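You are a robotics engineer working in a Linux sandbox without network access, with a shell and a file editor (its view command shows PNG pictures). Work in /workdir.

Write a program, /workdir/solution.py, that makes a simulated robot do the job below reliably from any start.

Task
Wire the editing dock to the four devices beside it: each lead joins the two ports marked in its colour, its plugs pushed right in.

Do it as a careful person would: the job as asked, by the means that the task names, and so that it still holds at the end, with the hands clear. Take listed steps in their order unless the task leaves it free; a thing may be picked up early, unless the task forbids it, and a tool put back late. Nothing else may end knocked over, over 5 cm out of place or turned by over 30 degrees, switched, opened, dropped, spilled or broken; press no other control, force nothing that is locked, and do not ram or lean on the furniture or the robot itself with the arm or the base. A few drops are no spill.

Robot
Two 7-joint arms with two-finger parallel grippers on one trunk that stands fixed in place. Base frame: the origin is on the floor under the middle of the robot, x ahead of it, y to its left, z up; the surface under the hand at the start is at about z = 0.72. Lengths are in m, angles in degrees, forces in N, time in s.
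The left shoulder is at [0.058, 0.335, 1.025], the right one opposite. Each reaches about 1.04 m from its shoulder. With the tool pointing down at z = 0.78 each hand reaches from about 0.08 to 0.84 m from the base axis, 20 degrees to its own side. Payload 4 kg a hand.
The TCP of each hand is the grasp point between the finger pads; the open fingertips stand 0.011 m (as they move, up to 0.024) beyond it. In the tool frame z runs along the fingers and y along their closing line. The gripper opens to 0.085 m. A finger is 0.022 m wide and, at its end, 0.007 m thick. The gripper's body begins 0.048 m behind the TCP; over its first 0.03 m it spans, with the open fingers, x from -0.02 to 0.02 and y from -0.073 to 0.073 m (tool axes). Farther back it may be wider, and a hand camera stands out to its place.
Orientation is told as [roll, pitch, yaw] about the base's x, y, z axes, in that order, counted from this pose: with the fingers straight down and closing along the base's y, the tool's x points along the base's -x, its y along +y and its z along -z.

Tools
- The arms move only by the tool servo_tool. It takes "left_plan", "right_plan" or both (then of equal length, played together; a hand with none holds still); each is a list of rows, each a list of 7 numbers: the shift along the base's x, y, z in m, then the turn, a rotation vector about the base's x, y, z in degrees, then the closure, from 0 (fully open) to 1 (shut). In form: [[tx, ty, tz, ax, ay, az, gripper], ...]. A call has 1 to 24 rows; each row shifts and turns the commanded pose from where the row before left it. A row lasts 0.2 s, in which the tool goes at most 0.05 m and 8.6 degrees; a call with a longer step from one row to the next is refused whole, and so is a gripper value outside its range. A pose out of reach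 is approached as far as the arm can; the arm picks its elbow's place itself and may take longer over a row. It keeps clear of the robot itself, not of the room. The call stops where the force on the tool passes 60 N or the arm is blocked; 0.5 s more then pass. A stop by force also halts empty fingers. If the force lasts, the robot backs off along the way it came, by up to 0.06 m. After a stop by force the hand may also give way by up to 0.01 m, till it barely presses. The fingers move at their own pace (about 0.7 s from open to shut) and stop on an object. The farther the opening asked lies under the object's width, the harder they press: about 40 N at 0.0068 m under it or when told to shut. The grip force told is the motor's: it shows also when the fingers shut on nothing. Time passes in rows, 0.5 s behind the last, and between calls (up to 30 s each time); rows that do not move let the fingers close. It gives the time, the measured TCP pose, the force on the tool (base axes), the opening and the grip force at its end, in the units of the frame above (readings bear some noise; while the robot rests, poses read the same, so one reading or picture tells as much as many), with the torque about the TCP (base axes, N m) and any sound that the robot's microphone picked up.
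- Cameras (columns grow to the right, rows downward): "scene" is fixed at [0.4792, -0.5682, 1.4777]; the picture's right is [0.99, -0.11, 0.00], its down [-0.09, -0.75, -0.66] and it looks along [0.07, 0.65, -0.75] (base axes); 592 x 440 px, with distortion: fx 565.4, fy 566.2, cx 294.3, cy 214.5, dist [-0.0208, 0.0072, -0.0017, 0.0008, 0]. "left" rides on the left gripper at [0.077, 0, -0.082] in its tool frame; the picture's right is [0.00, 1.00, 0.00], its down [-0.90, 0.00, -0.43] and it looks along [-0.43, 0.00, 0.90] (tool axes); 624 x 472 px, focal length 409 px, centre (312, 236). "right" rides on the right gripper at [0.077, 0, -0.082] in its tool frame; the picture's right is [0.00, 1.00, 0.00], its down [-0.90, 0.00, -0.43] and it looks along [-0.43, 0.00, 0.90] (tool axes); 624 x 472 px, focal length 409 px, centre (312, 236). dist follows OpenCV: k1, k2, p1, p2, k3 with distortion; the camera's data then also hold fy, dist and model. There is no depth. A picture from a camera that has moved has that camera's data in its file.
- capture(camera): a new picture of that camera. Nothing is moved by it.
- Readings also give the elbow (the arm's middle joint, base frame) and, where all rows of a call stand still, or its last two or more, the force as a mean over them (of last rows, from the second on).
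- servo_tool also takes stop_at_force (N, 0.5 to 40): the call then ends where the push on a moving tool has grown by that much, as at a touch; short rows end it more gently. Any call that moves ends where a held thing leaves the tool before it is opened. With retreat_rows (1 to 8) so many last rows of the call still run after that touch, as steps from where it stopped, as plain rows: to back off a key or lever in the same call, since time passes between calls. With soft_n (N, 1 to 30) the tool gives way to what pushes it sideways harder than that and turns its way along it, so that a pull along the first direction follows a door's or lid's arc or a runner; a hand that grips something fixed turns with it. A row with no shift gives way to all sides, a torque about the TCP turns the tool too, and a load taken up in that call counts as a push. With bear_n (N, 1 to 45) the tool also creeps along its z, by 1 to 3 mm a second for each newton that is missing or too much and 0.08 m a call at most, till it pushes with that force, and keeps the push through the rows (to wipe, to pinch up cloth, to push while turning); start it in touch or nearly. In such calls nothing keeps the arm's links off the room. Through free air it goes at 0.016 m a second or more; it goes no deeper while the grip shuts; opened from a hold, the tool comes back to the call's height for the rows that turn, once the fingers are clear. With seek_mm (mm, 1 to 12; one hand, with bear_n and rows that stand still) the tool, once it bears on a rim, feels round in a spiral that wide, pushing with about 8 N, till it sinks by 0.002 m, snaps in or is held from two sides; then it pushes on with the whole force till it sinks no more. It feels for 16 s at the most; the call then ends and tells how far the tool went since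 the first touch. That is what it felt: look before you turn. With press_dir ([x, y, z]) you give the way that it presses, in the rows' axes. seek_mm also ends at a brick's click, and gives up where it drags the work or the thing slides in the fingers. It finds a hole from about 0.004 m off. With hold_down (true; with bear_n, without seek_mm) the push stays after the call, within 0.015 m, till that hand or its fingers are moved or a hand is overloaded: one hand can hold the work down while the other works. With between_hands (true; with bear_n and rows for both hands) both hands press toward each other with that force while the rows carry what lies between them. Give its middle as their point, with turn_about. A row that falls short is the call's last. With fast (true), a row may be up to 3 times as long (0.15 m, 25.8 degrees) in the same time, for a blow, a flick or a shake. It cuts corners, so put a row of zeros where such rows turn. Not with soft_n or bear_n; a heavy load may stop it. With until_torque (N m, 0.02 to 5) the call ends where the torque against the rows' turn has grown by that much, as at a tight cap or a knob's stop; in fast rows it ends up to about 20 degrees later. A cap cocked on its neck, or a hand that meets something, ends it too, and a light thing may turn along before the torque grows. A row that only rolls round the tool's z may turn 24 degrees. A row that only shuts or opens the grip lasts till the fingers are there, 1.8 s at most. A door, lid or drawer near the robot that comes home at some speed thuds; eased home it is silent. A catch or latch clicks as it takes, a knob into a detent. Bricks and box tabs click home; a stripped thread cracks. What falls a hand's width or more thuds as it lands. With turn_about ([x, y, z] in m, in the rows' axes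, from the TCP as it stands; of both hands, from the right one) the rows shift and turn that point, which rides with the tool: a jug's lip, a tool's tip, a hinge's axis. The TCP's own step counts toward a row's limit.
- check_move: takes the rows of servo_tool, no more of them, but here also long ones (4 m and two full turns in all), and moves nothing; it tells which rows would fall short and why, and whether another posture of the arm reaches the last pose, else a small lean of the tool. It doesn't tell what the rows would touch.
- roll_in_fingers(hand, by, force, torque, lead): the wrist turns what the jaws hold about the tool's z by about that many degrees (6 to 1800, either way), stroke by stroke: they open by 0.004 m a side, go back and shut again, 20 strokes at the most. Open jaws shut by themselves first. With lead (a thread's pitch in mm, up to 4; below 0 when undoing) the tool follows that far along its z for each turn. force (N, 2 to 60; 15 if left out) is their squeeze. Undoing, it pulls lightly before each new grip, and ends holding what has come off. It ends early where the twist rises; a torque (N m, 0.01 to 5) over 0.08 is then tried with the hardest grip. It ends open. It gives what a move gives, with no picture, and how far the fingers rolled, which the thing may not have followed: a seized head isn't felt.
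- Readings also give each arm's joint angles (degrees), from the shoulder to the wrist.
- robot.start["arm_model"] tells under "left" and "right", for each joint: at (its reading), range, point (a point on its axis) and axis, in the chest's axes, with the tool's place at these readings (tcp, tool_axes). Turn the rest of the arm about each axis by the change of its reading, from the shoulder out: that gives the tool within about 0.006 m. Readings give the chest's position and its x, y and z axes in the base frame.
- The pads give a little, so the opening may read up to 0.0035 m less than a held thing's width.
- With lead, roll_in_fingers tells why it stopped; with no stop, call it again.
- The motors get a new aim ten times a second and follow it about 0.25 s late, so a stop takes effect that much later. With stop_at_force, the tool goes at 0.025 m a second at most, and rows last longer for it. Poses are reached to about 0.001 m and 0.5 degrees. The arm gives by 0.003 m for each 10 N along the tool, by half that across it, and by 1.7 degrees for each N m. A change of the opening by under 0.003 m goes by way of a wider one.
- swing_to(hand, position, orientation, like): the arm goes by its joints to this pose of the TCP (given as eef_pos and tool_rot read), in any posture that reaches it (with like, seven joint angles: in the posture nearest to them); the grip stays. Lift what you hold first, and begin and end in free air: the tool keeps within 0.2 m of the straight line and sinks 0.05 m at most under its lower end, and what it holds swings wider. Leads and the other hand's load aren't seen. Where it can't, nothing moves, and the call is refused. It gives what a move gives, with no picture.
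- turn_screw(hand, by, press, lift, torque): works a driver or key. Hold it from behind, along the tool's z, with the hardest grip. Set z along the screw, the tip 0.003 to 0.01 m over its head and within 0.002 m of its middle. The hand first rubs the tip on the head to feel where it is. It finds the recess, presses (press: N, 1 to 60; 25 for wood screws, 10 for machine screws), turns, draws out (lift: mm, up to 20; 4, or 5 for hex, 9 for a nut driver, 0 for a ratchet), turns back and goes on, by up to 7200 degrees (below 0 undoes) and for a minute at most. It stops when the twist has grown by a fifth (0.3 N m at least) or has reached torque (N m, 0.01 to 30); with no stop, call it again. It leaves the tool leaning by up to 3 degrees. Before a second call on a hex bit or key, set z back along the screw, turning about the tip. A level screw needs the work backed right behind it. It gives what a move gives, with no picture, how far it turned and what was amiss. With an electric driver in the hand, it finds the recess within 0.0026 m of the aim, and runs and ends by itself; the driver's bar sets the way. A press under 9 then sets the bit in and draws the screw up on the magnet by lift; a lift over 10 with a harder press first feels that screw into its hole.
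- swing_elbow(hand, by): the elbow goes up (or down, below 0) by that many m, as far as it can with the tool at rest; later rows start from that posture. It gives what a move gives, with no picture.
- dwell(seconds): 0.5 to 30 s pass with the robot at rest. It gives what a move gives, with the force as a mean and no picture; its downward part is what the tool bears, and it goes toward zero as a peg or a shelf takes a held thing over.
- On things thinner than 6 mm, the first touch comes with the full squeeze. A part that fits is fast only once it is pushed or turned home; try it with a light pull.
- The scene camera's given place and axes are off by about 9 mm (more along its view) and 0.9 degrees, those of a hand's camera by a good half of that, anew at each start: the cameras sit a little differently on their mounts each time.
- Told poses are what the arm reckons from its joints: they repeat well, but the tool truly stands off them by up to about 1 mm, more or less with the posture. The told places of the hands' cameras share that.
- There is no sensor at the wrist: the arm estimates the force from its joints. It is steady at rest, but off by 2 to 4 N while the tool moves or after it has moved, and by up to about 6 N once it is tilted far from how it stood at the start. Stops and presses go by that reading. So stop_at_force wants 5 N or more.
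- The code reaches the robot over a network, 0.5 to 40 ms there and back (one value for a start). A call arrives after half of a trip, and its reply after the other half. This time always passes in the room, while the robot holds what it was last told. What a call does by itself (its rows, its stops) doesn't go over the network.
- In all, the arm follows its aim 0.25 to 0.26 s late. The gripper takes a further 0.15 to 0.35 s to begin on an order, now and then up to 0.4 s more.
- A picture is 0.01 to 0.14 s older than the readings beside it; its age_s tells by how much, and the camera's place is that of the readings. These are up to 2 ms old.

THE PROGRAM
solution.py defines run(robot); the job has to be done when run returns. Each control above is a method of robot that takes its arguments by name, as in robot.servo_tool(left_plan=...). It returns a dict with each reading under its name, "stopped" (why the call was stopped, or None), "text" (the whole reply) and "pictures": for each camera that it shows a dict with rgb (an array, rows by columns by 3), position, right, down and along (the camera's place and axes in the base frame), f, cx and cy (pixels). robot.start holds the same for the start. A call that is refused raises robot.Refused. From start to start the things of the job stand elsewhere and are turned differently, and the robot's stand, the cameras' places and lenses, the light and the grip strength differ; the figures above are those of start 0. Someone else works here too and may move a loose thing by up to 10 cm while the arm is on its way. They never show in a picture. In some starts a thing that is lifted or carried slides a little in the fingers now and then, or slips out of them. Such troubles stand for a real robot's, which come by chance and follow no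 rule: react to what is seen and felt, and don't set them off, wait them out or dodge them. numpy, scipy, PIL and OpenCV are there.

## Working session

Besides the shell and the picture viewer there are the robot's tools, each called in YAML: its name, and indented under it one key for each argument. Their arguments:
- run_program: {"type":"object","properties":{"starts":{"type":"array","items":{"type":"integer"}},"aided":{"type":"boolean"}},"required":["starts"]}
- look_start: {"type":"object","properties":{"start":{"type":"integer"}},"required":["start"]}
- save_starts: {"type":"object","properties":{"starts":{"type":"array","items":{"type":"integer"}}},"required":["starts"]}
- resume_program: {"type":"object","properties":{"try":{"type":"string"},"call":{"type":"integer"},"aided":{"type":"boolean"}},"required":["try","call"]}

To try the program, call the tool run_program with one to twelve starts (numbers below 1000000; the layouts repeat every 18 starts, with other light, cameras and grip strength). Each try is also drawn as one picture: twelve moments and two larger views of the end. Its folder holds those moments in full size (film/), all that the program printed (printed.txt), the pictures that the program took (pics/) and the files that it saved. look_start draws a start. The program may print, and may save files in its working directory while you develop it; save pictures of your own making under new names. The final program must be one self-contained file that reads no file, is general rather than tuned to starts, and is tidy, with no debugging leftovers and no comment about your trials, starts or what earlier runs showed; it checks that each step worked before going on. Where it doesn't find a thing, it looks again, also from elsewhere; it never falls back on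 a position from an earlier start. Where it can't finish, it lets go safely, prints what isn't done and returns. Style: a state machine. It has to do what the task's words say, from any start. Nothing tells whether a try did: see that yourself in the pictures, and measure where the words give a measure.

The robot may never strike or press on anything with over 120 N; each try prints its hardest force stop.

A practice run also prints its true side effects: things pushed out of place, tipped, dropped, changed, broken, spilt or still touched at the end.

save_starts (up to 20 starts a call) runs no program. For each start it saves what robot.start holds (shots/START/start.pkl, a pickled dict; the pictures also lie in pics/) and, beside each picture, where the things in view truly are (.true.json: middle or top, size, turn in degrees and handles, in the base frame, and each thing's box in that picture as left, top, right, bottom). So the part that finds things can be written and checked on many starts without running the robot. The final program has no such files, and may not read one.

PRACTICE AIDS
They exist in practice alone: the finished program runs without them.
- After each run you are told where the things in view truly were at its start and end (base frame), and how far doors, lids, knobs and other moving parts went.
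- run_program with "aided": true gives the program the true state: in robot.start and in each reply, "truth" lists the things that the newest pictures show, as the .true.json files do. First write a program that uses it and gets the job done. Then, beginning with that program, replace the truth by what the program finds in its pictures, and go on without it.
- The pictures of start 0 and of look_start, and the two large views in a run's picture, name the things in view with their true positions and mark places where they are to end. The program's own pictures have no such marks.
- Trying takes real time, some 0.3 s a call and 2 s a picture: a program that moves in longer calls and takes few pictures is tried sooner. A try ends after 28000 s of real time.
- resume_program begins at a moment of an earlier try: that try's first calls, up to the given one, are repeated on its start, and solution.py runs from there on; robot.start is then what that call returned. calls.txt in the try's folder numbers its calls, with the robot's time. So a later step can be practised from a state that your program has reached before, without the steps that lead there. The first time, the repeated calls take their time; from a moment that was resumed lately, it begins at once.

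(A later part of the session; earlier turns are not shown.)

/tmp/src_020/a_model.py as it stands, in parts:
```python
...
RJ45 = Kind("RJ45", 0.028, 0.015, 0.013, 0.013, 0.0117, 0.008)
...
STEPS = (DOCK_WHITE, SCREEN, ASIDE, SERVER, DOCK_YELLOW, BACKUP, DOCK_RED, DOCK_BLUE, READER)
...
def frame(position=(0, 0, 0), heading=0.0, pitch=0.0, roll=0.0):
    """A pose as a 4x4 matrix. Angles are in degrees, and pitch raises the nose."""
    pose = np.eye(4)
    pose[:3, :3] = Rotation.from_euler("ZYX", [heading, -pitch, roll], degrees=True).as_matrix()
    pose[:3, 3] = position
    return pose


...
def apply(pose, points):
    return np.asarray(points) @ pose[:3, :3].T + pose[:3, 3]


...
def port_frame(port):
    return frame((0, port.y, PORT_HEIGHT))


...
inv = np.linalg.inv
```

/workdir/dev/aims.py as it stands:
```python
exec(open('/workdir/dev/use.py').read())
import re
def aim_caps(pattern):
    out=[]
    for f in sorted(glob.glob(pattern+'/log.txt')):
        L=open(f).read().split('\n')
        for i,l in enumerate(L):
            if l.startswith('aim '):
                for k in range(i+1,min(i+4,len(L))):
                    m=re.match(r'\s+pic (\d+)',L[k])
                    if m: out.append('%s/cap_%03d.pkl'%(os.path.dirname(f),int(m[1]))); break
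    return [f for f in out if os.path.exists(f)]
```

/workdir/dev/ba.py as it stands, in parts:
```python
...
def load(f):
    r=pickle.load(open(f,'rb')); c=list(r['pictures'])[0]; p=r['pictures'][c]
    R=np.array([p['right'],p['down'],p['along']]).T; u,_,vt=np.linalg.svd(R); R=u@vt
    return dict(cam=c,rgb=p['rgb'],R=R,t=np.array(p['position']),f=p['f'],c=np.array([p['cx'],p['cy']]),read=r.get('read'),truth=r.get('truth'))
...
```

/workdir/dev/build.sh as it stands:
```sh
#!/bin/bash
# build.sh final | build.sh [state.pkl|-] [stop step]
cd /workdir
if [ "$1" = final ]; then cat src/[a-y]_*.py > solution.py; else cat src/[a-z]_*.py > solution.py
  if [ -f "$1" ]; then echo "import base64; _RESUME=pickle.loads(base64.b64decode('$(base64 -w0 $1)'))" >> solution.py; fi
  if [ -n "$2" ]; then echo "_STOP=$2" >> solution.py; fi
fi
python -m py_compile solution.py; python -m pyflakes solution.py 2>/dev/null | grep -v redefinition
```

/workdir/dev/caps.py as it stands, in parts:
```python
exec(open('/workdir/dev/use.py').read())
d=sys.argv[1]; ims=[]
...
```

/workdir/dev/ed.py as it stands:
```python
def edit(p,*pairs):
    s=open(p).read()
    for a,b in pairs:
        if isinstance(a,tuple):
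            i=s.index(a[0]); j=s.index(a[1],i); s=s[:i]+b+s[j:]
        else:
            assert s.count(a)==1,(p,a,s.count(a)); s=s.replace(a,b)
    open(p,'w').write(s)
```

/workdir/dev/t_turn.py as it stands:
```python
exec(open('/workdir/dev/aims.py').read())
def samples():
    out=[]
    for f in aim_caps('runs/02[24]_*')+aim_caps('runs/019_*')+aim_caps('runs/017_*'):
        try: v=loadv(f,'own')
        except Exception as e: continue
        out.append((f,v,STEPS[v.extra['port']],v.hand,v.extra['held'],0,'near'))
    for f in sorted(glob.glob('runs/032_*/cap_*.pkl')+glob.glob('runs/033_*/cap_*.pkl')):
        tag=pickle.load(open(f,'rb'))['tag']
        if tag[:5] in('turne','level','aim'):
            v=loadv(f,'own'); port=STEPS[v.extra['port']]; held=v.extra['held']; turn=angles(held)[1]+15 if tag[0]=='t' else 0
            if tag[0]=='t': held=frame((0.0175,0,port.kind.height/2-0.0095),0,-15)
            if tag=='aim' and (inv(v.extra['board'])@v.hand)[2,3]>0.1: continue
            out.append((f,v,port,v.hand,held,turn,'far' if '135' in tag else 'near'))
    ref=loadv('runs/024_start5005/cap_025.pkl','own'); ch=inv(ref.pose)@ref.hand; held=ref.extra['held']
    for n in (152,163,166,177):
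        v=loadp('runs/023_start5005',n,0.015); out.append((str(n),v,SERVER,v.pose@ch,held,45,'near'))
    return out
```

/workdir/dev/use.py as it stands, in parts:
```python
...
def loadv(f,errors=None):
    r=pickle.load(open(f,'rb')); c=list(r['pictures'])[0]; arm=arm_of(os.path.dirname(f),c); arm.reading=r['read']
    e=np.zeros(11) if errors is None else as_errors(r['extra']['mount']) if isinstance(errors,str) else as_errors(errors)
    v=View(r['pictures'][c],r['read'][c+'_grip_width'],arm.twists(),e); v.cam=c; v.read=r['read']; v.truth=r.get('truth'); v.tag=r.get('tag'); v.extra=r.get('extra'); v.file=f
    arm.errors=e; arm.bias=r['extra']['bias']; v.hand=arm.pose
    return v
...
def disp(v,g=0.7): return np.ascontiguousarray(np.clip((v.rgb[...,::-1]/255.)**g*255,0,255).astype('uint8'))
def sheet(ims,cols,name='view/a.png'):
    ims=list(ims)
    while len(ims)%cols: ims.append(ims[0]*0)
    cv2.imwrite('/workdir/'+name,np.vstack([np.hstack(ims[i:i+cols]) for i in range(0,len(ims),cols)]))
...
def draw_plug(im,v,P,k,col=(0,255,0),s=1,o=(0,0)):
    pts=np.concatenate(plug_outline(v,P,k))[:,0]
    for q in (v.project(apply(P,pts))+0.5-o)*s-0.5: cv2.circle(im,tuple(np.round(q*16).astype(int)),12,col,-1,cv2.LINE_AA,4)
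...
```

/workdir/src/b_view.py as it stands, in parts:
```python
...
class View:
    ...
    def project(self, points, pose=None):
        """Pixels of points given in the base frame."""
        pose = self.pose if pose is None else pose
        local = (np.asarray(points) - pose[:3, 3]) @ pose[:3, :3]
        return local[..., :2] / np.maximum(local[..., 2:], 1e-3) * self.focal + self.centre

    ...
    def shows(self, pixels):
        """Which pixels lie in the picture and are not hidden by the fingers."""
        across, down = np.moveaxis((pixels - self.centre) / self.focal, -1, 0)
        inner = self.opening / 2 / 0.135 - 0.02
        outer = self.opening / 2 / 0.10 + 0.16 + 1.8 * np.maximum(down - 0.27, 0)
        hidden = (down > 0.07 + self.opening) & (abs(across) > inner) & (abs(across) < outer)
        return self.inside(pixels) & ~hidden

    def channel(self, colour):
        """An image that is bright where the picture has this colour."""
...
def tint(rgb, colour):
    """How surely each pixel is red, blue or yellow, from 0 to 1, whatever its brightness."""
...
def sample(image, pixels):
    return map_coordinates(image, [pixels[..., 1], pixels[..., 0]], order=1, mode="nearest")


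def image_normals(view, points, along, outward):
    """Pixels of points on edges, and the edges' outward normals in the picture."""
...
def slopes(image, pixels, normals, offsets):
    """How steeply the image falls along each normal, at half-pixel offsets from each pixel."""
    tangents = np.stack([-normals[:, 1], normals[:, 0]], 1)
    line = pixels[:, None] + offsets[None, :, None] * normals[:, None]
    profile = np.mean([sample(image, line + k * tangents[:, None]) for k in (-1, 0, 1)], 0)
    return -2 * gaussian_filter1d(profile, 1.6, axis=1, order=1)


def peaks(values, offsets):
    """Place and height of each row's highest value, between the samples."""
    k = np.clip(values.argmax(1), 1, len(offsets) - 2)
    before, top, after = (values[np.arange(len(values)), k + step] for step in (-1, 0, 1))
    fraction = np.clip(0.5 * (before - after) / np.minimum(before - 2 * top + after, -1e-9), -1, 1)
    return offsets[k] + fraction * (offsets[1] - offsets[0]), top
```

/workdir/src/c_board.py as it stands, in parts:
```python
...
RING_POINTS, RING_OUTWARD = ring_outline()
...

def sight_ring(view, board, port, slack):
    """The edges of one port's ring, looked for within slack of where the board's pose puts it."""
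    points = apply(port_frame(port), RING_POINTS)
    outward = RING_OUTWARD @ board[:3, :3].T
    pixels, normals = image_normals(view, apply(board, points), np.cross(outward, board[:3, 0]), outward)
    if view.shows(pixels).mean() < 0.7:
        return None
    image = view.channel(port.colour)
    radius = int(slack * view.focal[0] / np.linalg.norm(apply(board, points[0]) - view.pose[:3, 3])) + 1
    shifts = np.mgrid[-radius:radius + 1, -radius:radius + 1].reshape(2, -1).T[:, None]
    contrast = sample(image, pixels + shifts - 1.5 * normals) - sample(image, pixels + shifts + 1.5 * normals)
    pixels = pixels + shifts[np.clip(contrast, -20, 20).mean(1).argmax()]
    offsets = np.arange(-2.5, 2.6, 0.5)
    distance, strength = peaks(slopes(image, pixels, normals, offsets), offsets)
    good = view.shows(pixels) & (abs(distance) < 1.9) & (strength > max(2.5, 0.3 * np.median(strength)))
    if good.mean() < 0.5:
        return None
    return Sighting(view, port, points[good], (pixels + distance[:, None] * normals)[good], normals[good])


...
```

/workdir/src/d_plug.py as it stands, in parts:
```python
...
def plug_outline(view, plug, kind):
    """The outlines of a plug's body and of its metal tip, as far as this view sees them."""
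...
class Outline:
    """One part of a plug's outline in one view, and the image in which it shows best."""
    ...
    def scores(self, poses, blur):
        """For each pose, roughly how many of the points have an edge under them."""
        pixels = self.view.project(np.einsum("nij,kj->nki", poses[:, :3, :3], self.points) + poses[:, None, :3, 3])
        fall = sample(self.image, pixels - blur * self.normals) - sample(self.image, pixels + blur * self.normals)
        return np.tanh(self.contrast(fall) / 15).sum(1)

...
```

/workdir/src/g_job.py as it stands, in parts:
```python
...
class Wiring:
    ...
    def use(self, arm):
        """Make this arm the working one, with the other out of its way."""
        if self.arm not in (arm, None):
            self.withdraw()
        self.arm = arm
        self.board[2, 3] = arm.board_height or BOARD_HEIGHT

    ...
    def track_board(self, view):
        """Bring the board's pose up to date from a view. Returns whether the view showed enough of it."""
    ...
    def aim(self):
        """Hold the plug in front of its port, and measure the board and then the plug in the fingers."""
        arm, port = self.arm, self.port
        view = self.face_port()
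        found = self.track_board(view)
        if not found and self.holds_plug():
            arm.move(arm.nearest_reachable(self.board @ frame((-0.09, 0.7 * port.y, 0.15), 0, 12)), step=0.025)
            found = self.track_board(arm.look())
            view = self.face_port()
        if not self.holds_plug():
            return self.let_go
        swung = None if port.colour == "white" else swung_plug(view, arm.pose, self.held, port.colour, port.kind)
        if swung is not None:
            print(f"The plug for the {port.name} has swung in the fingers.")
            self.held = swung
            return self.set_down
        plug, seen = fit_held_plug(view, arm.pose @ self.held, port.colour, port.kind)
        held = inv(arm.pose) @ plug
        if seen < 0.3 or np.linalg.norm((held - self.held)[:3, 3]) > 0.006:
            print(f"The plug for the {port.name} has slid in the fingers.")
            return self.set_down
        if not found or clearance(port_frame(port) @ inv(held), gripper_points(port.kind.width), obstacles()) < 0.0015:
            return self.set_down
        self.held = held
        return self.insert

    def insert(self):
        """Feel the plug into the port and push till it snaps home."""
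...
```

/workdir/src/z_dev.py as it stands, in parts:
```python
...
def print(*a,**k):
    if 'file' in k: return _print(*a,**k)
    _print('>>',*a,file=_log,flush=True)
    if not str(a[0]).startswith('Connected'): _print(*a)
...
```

View /workdir/view/a.png

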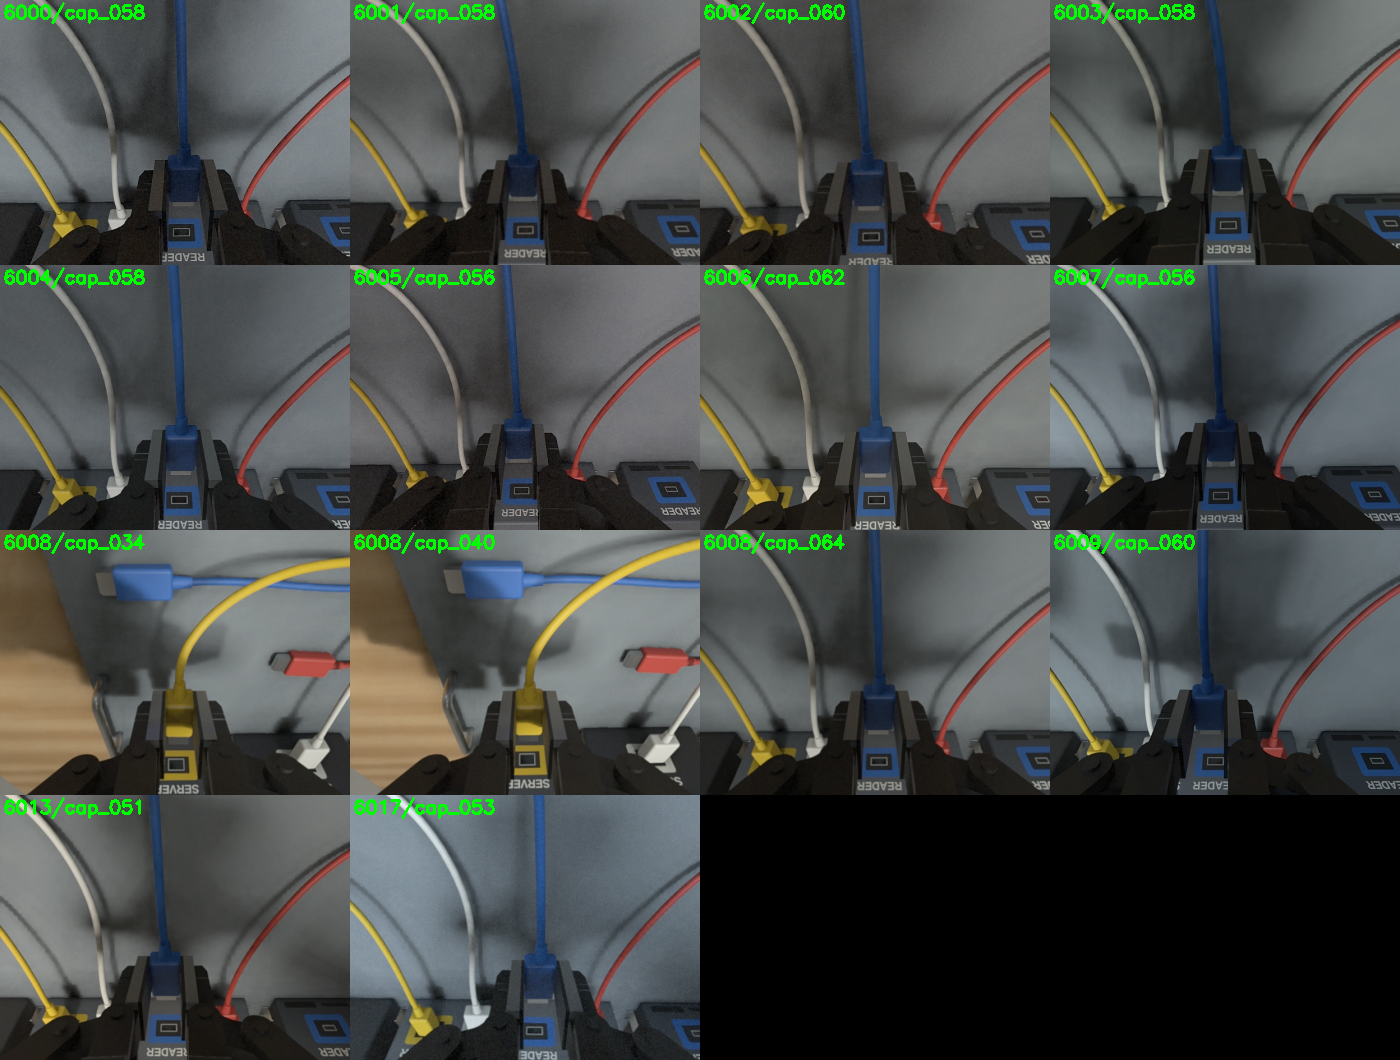

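```bash
cd /workdir; cat > dev/t_turn7.py <<'EOF'
exec(open('/workdir/dev/t_turn.py').read())
import collections
S=[s for s in samples() if s[6]!='far' and s[2].colour!='white' and 'start5014/cap_05' not in s[0]]
for f in sorted(glob.glob('runs/04[2-9]_*/cap_*.pkl')):
    r=pickle.load(open(f,'rb'))
    if r['tag']=='aim':
        v=loadv(f,'own'); port=STEPS[v.extra['port']]
        if port.colour!='white' and (inv(v.extra['board'])@v.hand)[2,3]<0.1: S.append((f,v,port,v.hand,v.extra['held'],0,'near'))
slides=np.linspace(-0.003,0.003,33); SW=np.arange(-20,46,5); pads=frame((0.006,0,0.008))
def parts(view,hand,pose,colour,kind,T):
    slid = np.array([hand @ frame((slide, 0, slide)) @ pose for slide in slides])
    body, tip = (rows[abs(rows[:, 1, 1]) > 0.9] for rows in plug_outline(view, hand @ pose, kind))
    rear = body[:, 0, 0] < -kind.length / 2
    out=[]
    for rows,shade,im in ((body[rear], colour,None), (body[~rear], colour,None), (tip[tip[:, 0, 0] > kind.tip / 2], "white",None),(body[rear], colour,30*T), (body[~rear], colour,30*T)):
        if not len(rows): out.append(0*slides); continue
        o=Outline(view, hand @ pose, rows, shade)
        if im is not None: o.image=im
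        out.append(o.scores(slid,2)/len(rows))
    line=np.c_[np.linspace(-kind.length/2,-0.002,10),np.zeros(10),np.full(10,kind.height/2)]
    out.append(np.array([sample(T,view.project(apply(p,line))).min() for p in slid]))
    return out
out=[]
for f,v,port,hand,held,true,where in S:
    T=tint(v.rgb,port.colour)
    out.append((f,true,np.array([parts(v,hand,pads@frame(pitch=sw)@inv(pads)@held,port.colour,port.kind,T) for sw in SW])))
pickle.dump(out,open('/tmp/t7.pkl','wb'))
EOF
python dev/t_turn7.py; cat > dev/t_turn8.py <<'EOF'
import pickle,numpy as np,collections
out=pickle.load(open('/tmp/t7.pkl','rb')); slides=np.linspace(-0.003,0.003,33); SW=np.arange(-20,46,5)
for w in([1,1,.6,0,0,0],[1,1,.6,0,0,1],[0,0,.6,1,1,0],[.5,.5,.6,.5,.5,0],[0,0,.6,1,1,1]):
    by=collections.defaultdict(list)
    for f,true,T in out:
        s=(np.einsum('skl,k->sl',T,w)-0.2*(slides/0.003)**2).max(1); far=np.where(abs(SW)>=20,s,-9)
        by[abs(true)>5].append((round(float(far.max()-s[abs(SW)<=5].max()),2),int(SW[far.argmax()]),f[-16:-4] or f))
    print(w,len(by[False])); print(' normal',sorted(by[False],reverse=True)[:5]); print(' turned',sorted(by[True])[:6])
EOF
python dev/t_turn8.py
```

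```text
[1, 1, 0.6, 0, 0, 0] 345
 normal [(0.68, 20, '6008/cap_036'), (0.06, 45, '1010/cap_056'), (-0.02, 45, '2004/cap_054'), (-0.09, 45, '6007/cap_039'), (-0.23, 30, '5014/cap_041')]
 turned [(0.31, 25, '152'), (0.38, 40, '177'), (0.48, 35, '5013/cap_048'), (0.54, 35, '5009/cap_067'), (0.6, 35, '5014/cap_096'), (0.61, 30, '5014/cap_036')]
[1, 1, 0.6, 0, 0, 1] 345
 normal [(0.57, 20, '6008/cap_036'), (-0.36, 20, '3010/cap_032'), (-0.43, 20, '1008/cap_043'), (-0.5, 20, '6007/cap_039'), (-0.52, 25, '3013/cap_038')]
 turned [(0.34, 30, '152'), (0.48, 35, '5014/cap_096'), (0.54, 35, '5009/cap_067'), (0.55, 40, '177'), (0.61, 30, '5014/cap_036'), (0.62, -20, '5014/cap_065')]
[0, 0, 0.6, 1, 1, 0] 345
 normal [(0.12, 20, '6008/cap_036'), (-0.07, 45, '3017/cap_039'), (-0.09, 45, 'rt25/cap_056'), (-0.15, 45, '1025/cap_055'), (-0.19, 45, '2010/cap_069')]
 turned [(-0.08, 30, '177'), (-0.05, 20, '152'), (0.38, 40, '5014/cap_065'), (0.45, 25, '5010/cap_083'), (0.57, 30, '5010/cap_053'), (0.58, 30, '5013/cap_036')]
[0.5, 0.5, 0.6, 0.5, 0.5, 0] 345
 normal [(0.4, 20, '6008/cap_036'), (-0.31, 25, '3013/cap_038'), (-0.34, 45, '1025/cap_055'), (-0.36, 45, '6007/cap_039'), (-0.37, 45, '2004/cap_054')]
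 turned [(-0.0, 25, '152'), (0.22, 30, '177'), (0.49, -20, '5014/cap_065'), (0.66, 35, '5010/cap_083'), (0.7, 35, '5014/cap_096'), (0.71, 30, '5010/cap_053')]
[0, 0, 0.6, 1, 1, 1] 345
 normal [(-0.08, 20, '6008/cap_036'), (-0.25, 45, 'rt25/cap_056'), (-0.56, 20, '3010/cap_032'), (-0.57, -20, '3010/cap_060'), (-0.64, 20, '3003/cap_038')]
 turned [(-0.16, 30, '152'), (-0.13, 20, '177'), (0.45, 25, '5010/cap_083'), (0.56, -20, '5014/cap_065'), (0.56, 35, '5014/cap_096'), (0.57, 30, '5010/cap_053')]
```

```bash
cd /workdir; cat > /tmp/t.py <<'EOF'
exec(open('/workdir/dev/use.py').read())
ims=[]
for n in (34,35,36,42):
    v=loadv('runs/042_start6008/cap_%03d.pkl'%n,'own'); hand=v.hand; held=v.extra['held']; pads=frame((0.006,0,0.008))
    for sw in (None,0,20):
        im=cv2.resize(disp(v,0.6)[240:420,257:367],None,fx=2.1,fy=2.1,interpolation=cv2.INTER_CUBIC)
        if sw is not None: draw_plug(im,v,hand@pads@frame(pitch=sw)@inv(pads)@held,RJ45,(0,255,0),2.1,np.array((257,240)))
        cv2.putText(im,'%d %s'%(n,sw),(3,18),0,0.6,(0,255,0),2); ims.append(im)
sheet(ims,6)
EOF
python /tmp/t.py
```

```text
(no output)
```

View /workdir/view/a.png

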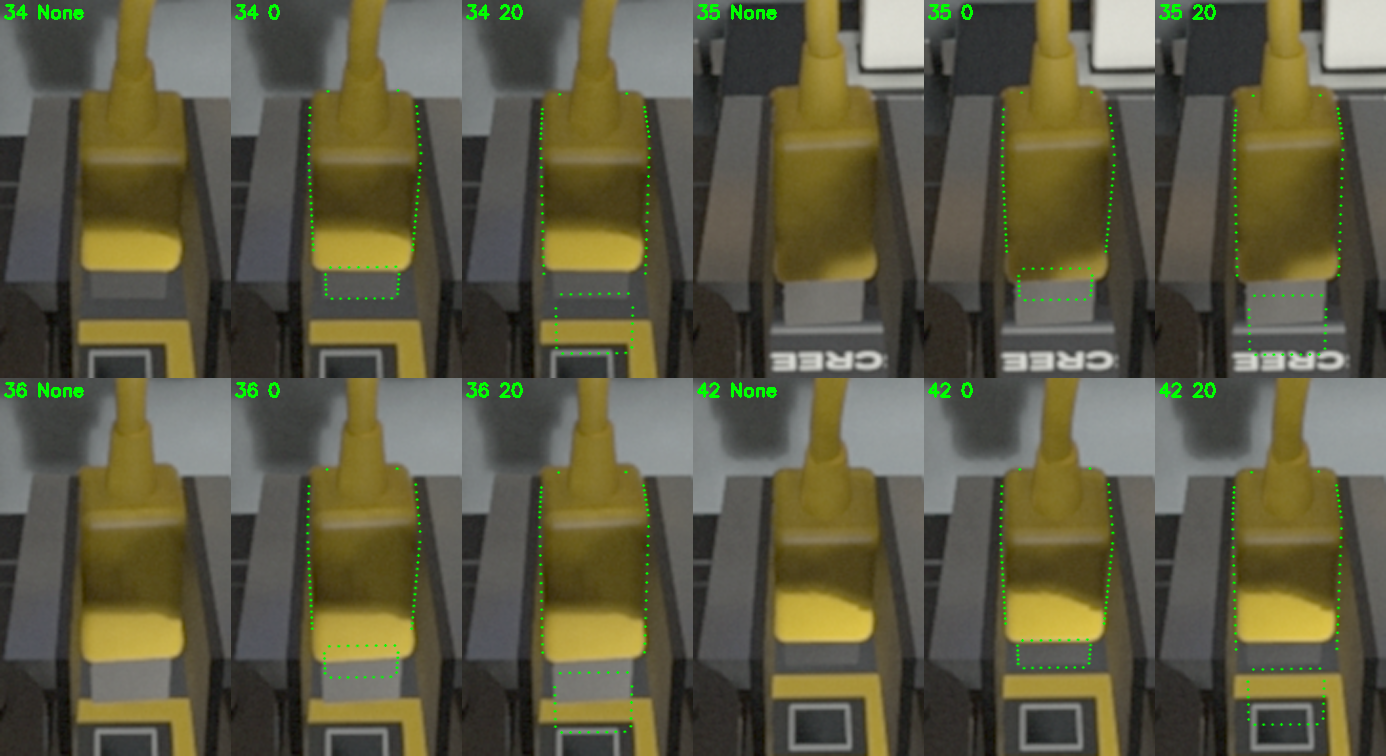

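```bash
cd /workdir; for d in runs/042_*; do awk -v d=${d:14} '/^=====/{p=$2$3} /^aim/{a=1;n=0;s=""} a&&/   pic/{n++} a&&/   board/{s=s" |"$2" "$4$5" "$6" "$7} a&&/^(insert|set_down|let_go|recover)/{a=0; if(n>1)print d,p,s}' $d/log.txt; done | cut -c1-150
```

```text
6000 pictureserver  |0 [0.0. 0.] [ |0 [0.0. 0.] [ |3 [-0.10.1 0. ]
6000 dock(yellow)  |0 [-0.0. 0.] [ |0 [-0.0. 0.] [ |4 [-0.10.1 -0. ]
6000 backupunit  |0 [-0.-0. 0.] [-0. |0 [-0.-0. 0.] [-0. |3 [-0.10.1 0. ]
6000 dock(blue)  |0 [-0.-0. 0.] [-0. |0 [-0.-0. 0.] [-0. |4 [-0.1-0.3 0. ]
6001 dock(white)  |0 [0.0. 0.] [-0. |0 [0.0. 0.] [-0. |6 [0. 0.4 -0.
6001 pictureserver  |0 [0.0. 0.] [ |0 [0.0. 0.] [ |3 [-0.3-0. 0. ]
6001 backupunit  |0 [-0.0. 0.] [ |0 [-0.0. 0.] [ |4 [-0.10.2 0. ]
6002 dock(white)  |0 [0.0. 0.] [-0. |0 [0.0. 0.] [-0. |3 [0.4 0.1 -0.
6002 pictureserver  |0 [0.0. 0.] [ |0 [0.0. 0.] [ |3 [-0.5-0.1 0. ]
6002 backupunit  |0 [-0.0. 0.] [ |0 [-0.0. 0.] [ |3 [-0.4-0.1 0. ]
6002 dock(red)  |0 [-0.0. 0.] [ |0 [-0.0. 0.] [ |2 [-0.2-0. 0. ]
6003 dock(white)  |0 [0.0. 0.] [-0. |0 [0.0. 0.] [-0. |4 [0.6 -0.1 -0.
6003 pictureserver  |0 [0.0. 0.] [ |0 [0.0. 0.] [ |3 [-0.2-0.2 0. ]
6003 backupunit  |0 [0.0. 0.] [-0. |0 [0.0. 0.] [-0. |3 [-0.5-0.1 0. ]
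6003 dock(blue)  |0 [0. -0. 0.] |0 [0. -0. 0.] |5 [-0.6-0.2 0. ]
6004 dock(white)  |0 [0.0. 0.] [-0. |0 [0.0. 0.] [-0. |6 [0. 0.3 -0.
6004 pictureserver  |0 [0.0. 0.] [-0. |0 [0.0. 0.] [-0. |3 [0. -0.7 0.
6004 backupunit  |0 [0.0. 0.] [ |0 [0.0. 0.] [ |3 [-0.6-0.2 0. ]
6004 dock(blue)  |0 [0.0. 0.] [ |0 [0.0. 0.] [ |3 [0.4 -0.2 0.
6004 cardreader  |0 [0. -0. 0.] |0 [0. -0. 0.] |6 [0.10.4 0. ]
6005 pictureserver  |0 [-0.0. 0.] [ |0 [-0.0. 0.] [ |3 [0.1 -0.2 0.
6005 backupunit  |0 [0.0. 0.] [-0. |0 [0.0. 0.] [-0. |4 [0. -0.3 0.
6006 dock(white)  |0 [-0.0. 0.] [ |0 [-0.0. 0.] [ |3 [1. -0.8 -0.
6006 pictureserver  |0 [0.0. 0.] [ |0 [0.0. 0.] [ |3 [-0.4-0.6 0. ]
6006 dock(yellow)  |0 [0.0. 0.] [-0. |0 [0.0. 0.] [-0. |3 [0.6 -0.3 -0.
6006 backupunit  |0 [0.0. 0.] [-0. |0 [0.0. 0.] [-0. |4 [-0.0. -0.] [
6006 dock(red)  |0 [0.0. 0.] [-0. |0 [0.0. 0.] [-0. |2 [0.1 -0.1 0.
6006 dock(blue)  |0 [0.0. 0.] [-0. |0 [0.0. 0.] [-0. |3 [-0.6-0.1 0. ]
6007 pictureserver  |0 [0.0. 0.] [ |0 [0.0. 0.] [ |3 [-0.3-0.4 0. ]
6007 backupunit  |0 [-0.0. 0.] [ |0 [-0.0. 0.] [ |3 [0.3 -0.1 0.
6008 dock(white)  |0 [0. -0. 0.] |0 [0. -0. 0.] |5 [0.7 0.1 -0.
6008 pictureserver  |0 [-0.0. 0.] [-0. |0 [-0.0. 0.] [-0. |3 [-0.8-0.3 0. ]
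6008 pictureserver  |0 [0.0. 0.] [ |0 [0.0. 0.] [ |3 [-0.9-0.1 0. ]
6008 backupunit  |0 [0.0. 0.] [-0. |0 [0.0. 0.] [-0. |4 [-0.4-0. 0. ]
6008 dock(blue)  |0 [-0.0. 0.] [-0. |0 [-0.0. 0.] [-0. |4 [-0.6-0.3 0. ]
6009 dock(white)  |0 [0. -0. 0.] |0 [0. -0. 0.] |5 [0.8 0.2 -0.
6009 pictureserver  |0 [-0.-0. 0.] [-0. |0 [-0.-0. 0.] [-0. |3 [-0.2-0. 0. ]
6009 backupunit  |0 [0.0. 0.] [-0. |0 [0.0. 0.] [-0. |4 [-0.3-0.3 0. ]
6009 dock(red)  |0 [0.0. 0.] [ |0 [0.0. 0.] [ |5 [-0.10.3 0. ]
6009 cardreader  |0 [0.0. 0.] [ |0 [0.0. 0.] [ |5 [-0.10.4 0. ]
6013 dock(white)  |0 [-0.0. 0.] [ |0 [-0.0. 0.] [ |4 [0.5 0.2 -0.
6013 pictureserver  |0 [0.0. 0.] [ |0 [0.0. 0.] [ |3 [-0.2-0.2 -0. ]
6013 backupunit  |0 [0.0. 0.] [ |0 [0.0. 0.] [ |3 [0.2 -0.1 0.
6013 cardreader  |0 [0. -0. 0.] |0 [0. -0. 0.] |4 [0.1 -0.2 -0.
6017 pictureserver  |0 [0.0. 0.] [ |0 [0.0. 0.] [ |3 [-0.0. 0.] [-0.
6017 dock(yellow)  |0 [0. -0. 0.] |0 [0. -0. 0.] |4 [0.2 0.3 -0.
6017 backupunit  |0 [0.0. 0.] [-0. |0 [0.0. 0.] [-0. |3 [-0.-0. 0.] [-0.1
6017 dock(red)  |0 [0. -0. 0.] |0 [0. -0. 0.] |2 [0.3 -0.6 0.
6017 dock(blue)  |0 [0. -0. 0.] |0 [0. -0. 0.] |3 [-0.2-0.3 -0. ]
6017 cardreader  |0 [0. -0. 0.] |0 [0. -0. 0.] |5 [0.2 -0.1 0.
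```

```bash
cd /workdir; cat > /tmp/t.py <<'EOF'
exec(open('/workdir/dev/aims.py').read())
import collections
ims=[]; by=collections.defaultdict(list)
for f in aim_caps('runs/042_*'):
    v=loadv(f,'own'); port=STEPS[v.extra['port']]; board=v.extra['board']
    px=v.project(apply(board@port_frame(port),RING_POINTS)); sh=v.shows(px); by[port.name].append(round(sh.mean(),2))
    if '6006' in f or '6003' in f:
        im=cv2.resize(disp(v,0.6)[332:472,227:397],None,fx=2,fy=2,interpolation=cv2.INTER_CUBIC)
        for q,s in zip(px,sh): cv2.circle(im,tuple(np.round(((q+0.5-(227,332))*2-0.5)).astype(int)),2,(0,255,0) if s else (255,0,255),-1)
        ims.append(im)
for k,x in by.items(): print(k,sorted(map(float,x)))
sheet(ims,4)
EOF
python /tmp/t.py; grep -h -E "^   board" runs/0[0-4]*/log.txt | grep -v abs | awk '{s=$0; sub(/^[^[]*\[/,"",s); split(s,a," "); if(a[1]^2+a[2]^2>100) n++; m++} END{print n,m}'
```

```text
dock (white) [0.55, 0.57, 0.57, 0.57, 0.57, 0.57, 0.57, 0.57, 0.57, 0.57, 0.6, 0.75]
preview screen [0.55, 0.57, 0.57, 0.57, 0.57, 0.57, 0.57, 0.6, 0.6, 0.6, 0.7, 0.75]
picture server [0.32, 0.32, 0.32, 0.32, 0.32, 0.35, 0.35, 0.35, 0.38, 0.38, 0.42, 0.42, 0.42]
dock (yellow) [0.3, 0.3, 0.3, 0.3, 0.3, 0.32, 0.32, 0.32, 0.32, 0.4, 0.42, 0.42]
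backup unit [0.25, 0.25, 0.25, 0.28, 0.28, 0.3, 0.3, 0.3, 0.32, 0.32, 0.35, 0.42]
dock (red) [0.38, 0.4, 0.4, 0.42, 0.42, 0.42, 0.45, 0.45, 0.48, 0.5, 0.52, 0.52]
dock (blue) [0.4, 0.4, 0.4, 0.42, 0.42, 0.45, 0.5, 0.5, 0.5, 0.5, 0.52, 0.57]
card reader [0.25, 0.28, 0.28, 0.3, 0.3, 0.3, 0.3, 0.3, 0.32, 0.32, 0.32, 0.32, 0.4]
 2993
```

View /workdir/view/a.png

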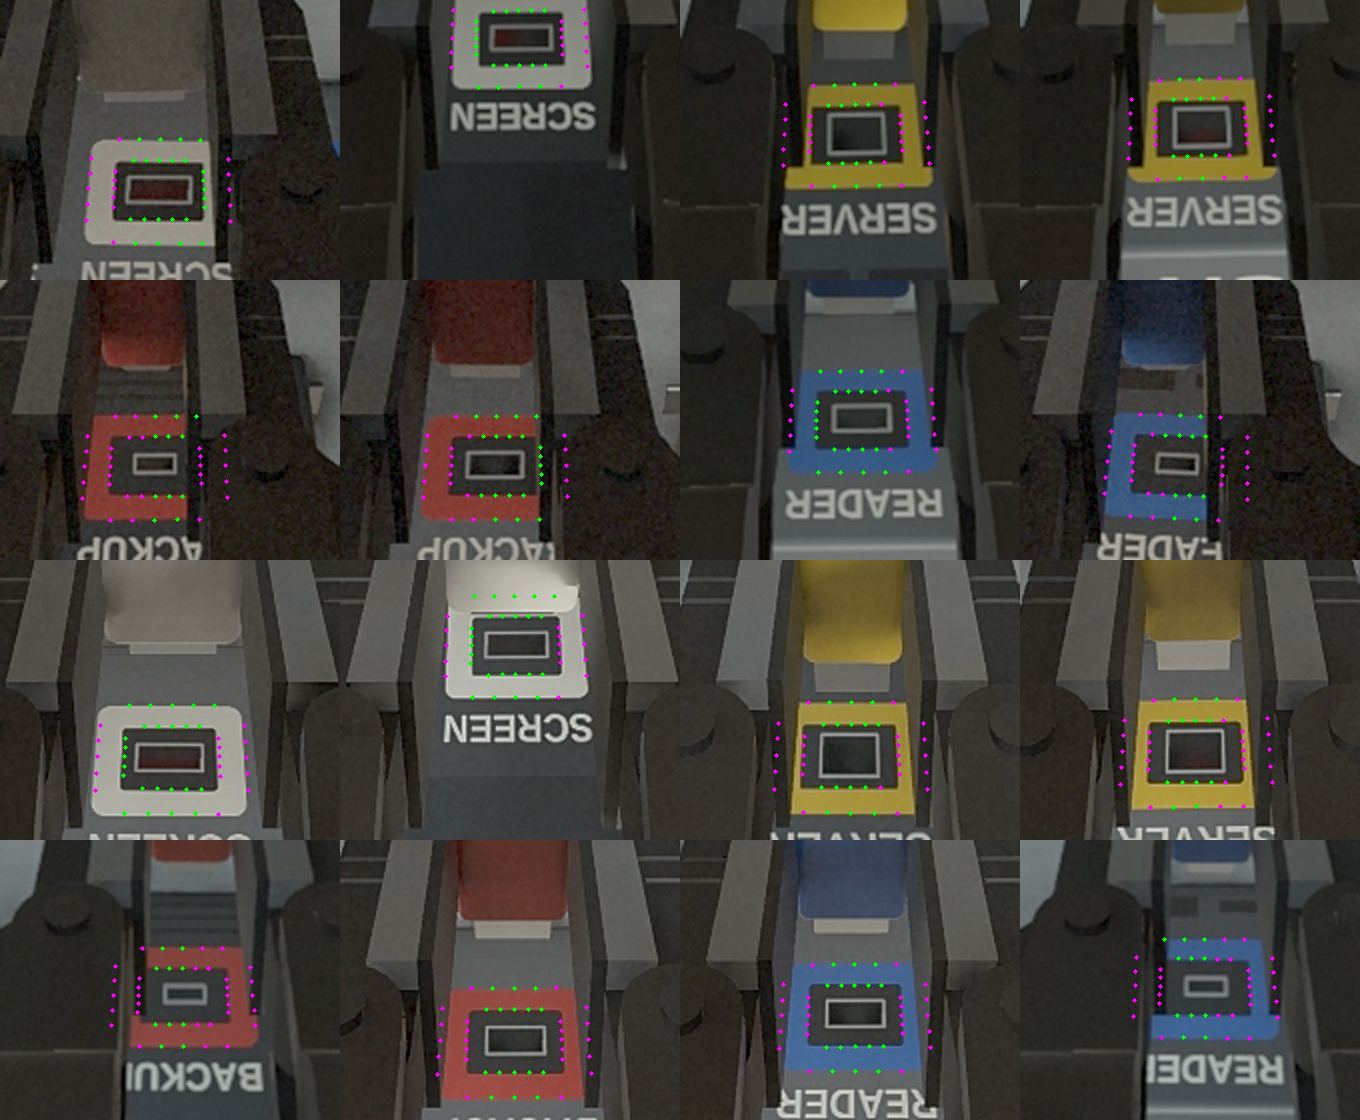

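```bash
cd /workdir; cat > /tmp/e.py <<'EOF'
import sys; sys.path.insert(0,'dev')
from ed import edit
edit('src/c_board.py',
(('def sight_ring(','    if view.shows(pixels).mean() < 0.7'),'''def ring_edges(view, board, port):
    """Points (board frame) on the edges of a port's ring, with their pixels and normals in a view."""
    points, outward = apply(port_frame(port), RING_POINTS), RING_OUTWARD @ board[:3, :3].T
    return points, *image_normals(view, apply(board, points), np.cross(outward, board[:3, 0]), outward)


def ring_in_place(view, board, port):
    """Whether a port's ring, though partly behind the fingers, shows where the board's pose puts it."""
    _, pixels, normals = ring_edges(view, board, port)
    offsets = np.arange(-4, 4.1, 0.5)
    distance, strength = peaks(slopes(view.channel(port.colour), pixels, normals, offsets), offsets)
    found, upright = (abs(distance) < 3) & (strength > 2.5), RING_OUTWARD[:, 1] != 0
    ring_in_place.info = found[upright].mean(), found[~upright].mean()
    return found[upright].mean() > 0.3 and found[~upright].mean() > 0.55


def sight_ring(view, board, port, slack):
    """The edges of one port's ring, looked for within slack of where the board's pose puts it."""
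    points, pixels, normals = ring_edges(view, board, port)
'''))
edit('src/g_job.py',("        found = self.track_board(view)\n        if not found and","        found = self.track_board(view) or ring_in_place(view, self.board, port)\n        if not found and"))
EOF
python /tmp/e.py; cat > dev/t_ring.py <<'EOF'
exec(open('/workdir/dev/aims.py').read())
import collections
rng=np.random.default_rng(0); acc=collections.defaultdict(list); rows=[]
for f in aim_caps('runs/04[2-9]_*')+aim_caps('runs/022_*')+aim_caps('runs/034_*'):
    v=loadv(f,'own'); port=STEPS[v.extra['port']]; board=v.extra['board']
    ok=ring_in_place(v,board,port); rows.append((ok,*ring_in_place.info,port.name,f[5:-4]))
    for d in (0.002,0.003,0.004,0.006,0.01,0.02,0.047,0.1):
        for a in np.arange(0,6.28,0.785): acc[d].append(ring_in_place(v,board@frame((d*np.cos(a),d*np.sin(a),0)),port))
print(len(rows),np.mean([r[0] for r in rows])); [print(r[1:]) for r in rows if not r[0]]
print({d:round(float(np.mean(x)),3) for d,x in acc.items()})
EOF
python dev/t_ring.py | sed 's/np.float64//g'
```

```text
244 0.9221311475409836
((0.25), (1.0), 'backup unit', '042_start6001/cap_046')
((0.25), (1.0), 'card reader', '042_start6002/cap_065')
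((0.25), (1.0), 'card reader', '042_start6004/cap_065')
((0.25), (1.0), 'card reader', '042_start6005/cap_061')
((0.3), (1.0), 'card reader', '042_start6008/cap_071')
((0.25), (1.0), 'picture server', '022_start3003/cap_032')
((0.25), (0.95), 'card reader', '022_start3003/cap_060')
((0.25), (1.0), 'backup unit', '022_start3012/cap_044')
((0.25), (1.0), 'card reader', '022_start3014/cap_060')
((0.25), (1.0), 'card reader', '022_start3016/cap_060')
((0.3), (1.0), 'backup unit', '022_start4046/cap_044')
((0.25), (1.0), 'backup unit', '034_start5005/cap_047')
((0.5), (0.55), 'picture server', '034_start5009/cap_027')
((0.25), (1.0), 'picture server', '034_start5009/cap_033')
((0.25), (1.0), 'backup unit', '034_start5009/cap_048')
((0.95), (0.5), 'picture server', '034_start5010/cap_040')
((0.3), (1.0), 'backup unit', '034_start5010/cap_062')
((0.5), (0.55), 'picture server', '034_start5014/cap_034')
((0.25), (1.0), 'card reader', '034_start5014/cap_106')
{0.002: 0.772, 0.003: 0.448, 0.004: 0.221, 0.006: 0.04, 0.01: 0.018, 0.02: 0.004, 0.047: 0.003, 0.1: 0.004}
```

```bash
cd /workdir; sed -i 's/found\[upright\].mean() > 0.3 and/found[upright].mean() > 0.2 and/' src/c_board.py; python dev/t_ring.py | sed 's/np.float64//g'; sed -i '/ring_in_place.info/d' src/c_board.py; bash dev/build.sh -
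```

```text
244 0.9877049180327869
((0.5), (0.55), 'picture server', '034_start5009/cap_027')
((0.95), (0.5), 'picture server', '034_start5010/cap_040')
((0.5), (0.55), 'picture server', '034_start5014/cap_034')
{0.002: 0.89, 0.003: 0.662, 0.004: 0.478, 0.006: 0.166, 0.01: 0.028, 0.02: 0.004, 0.047: 0.007, 0.1: 0.018}
```

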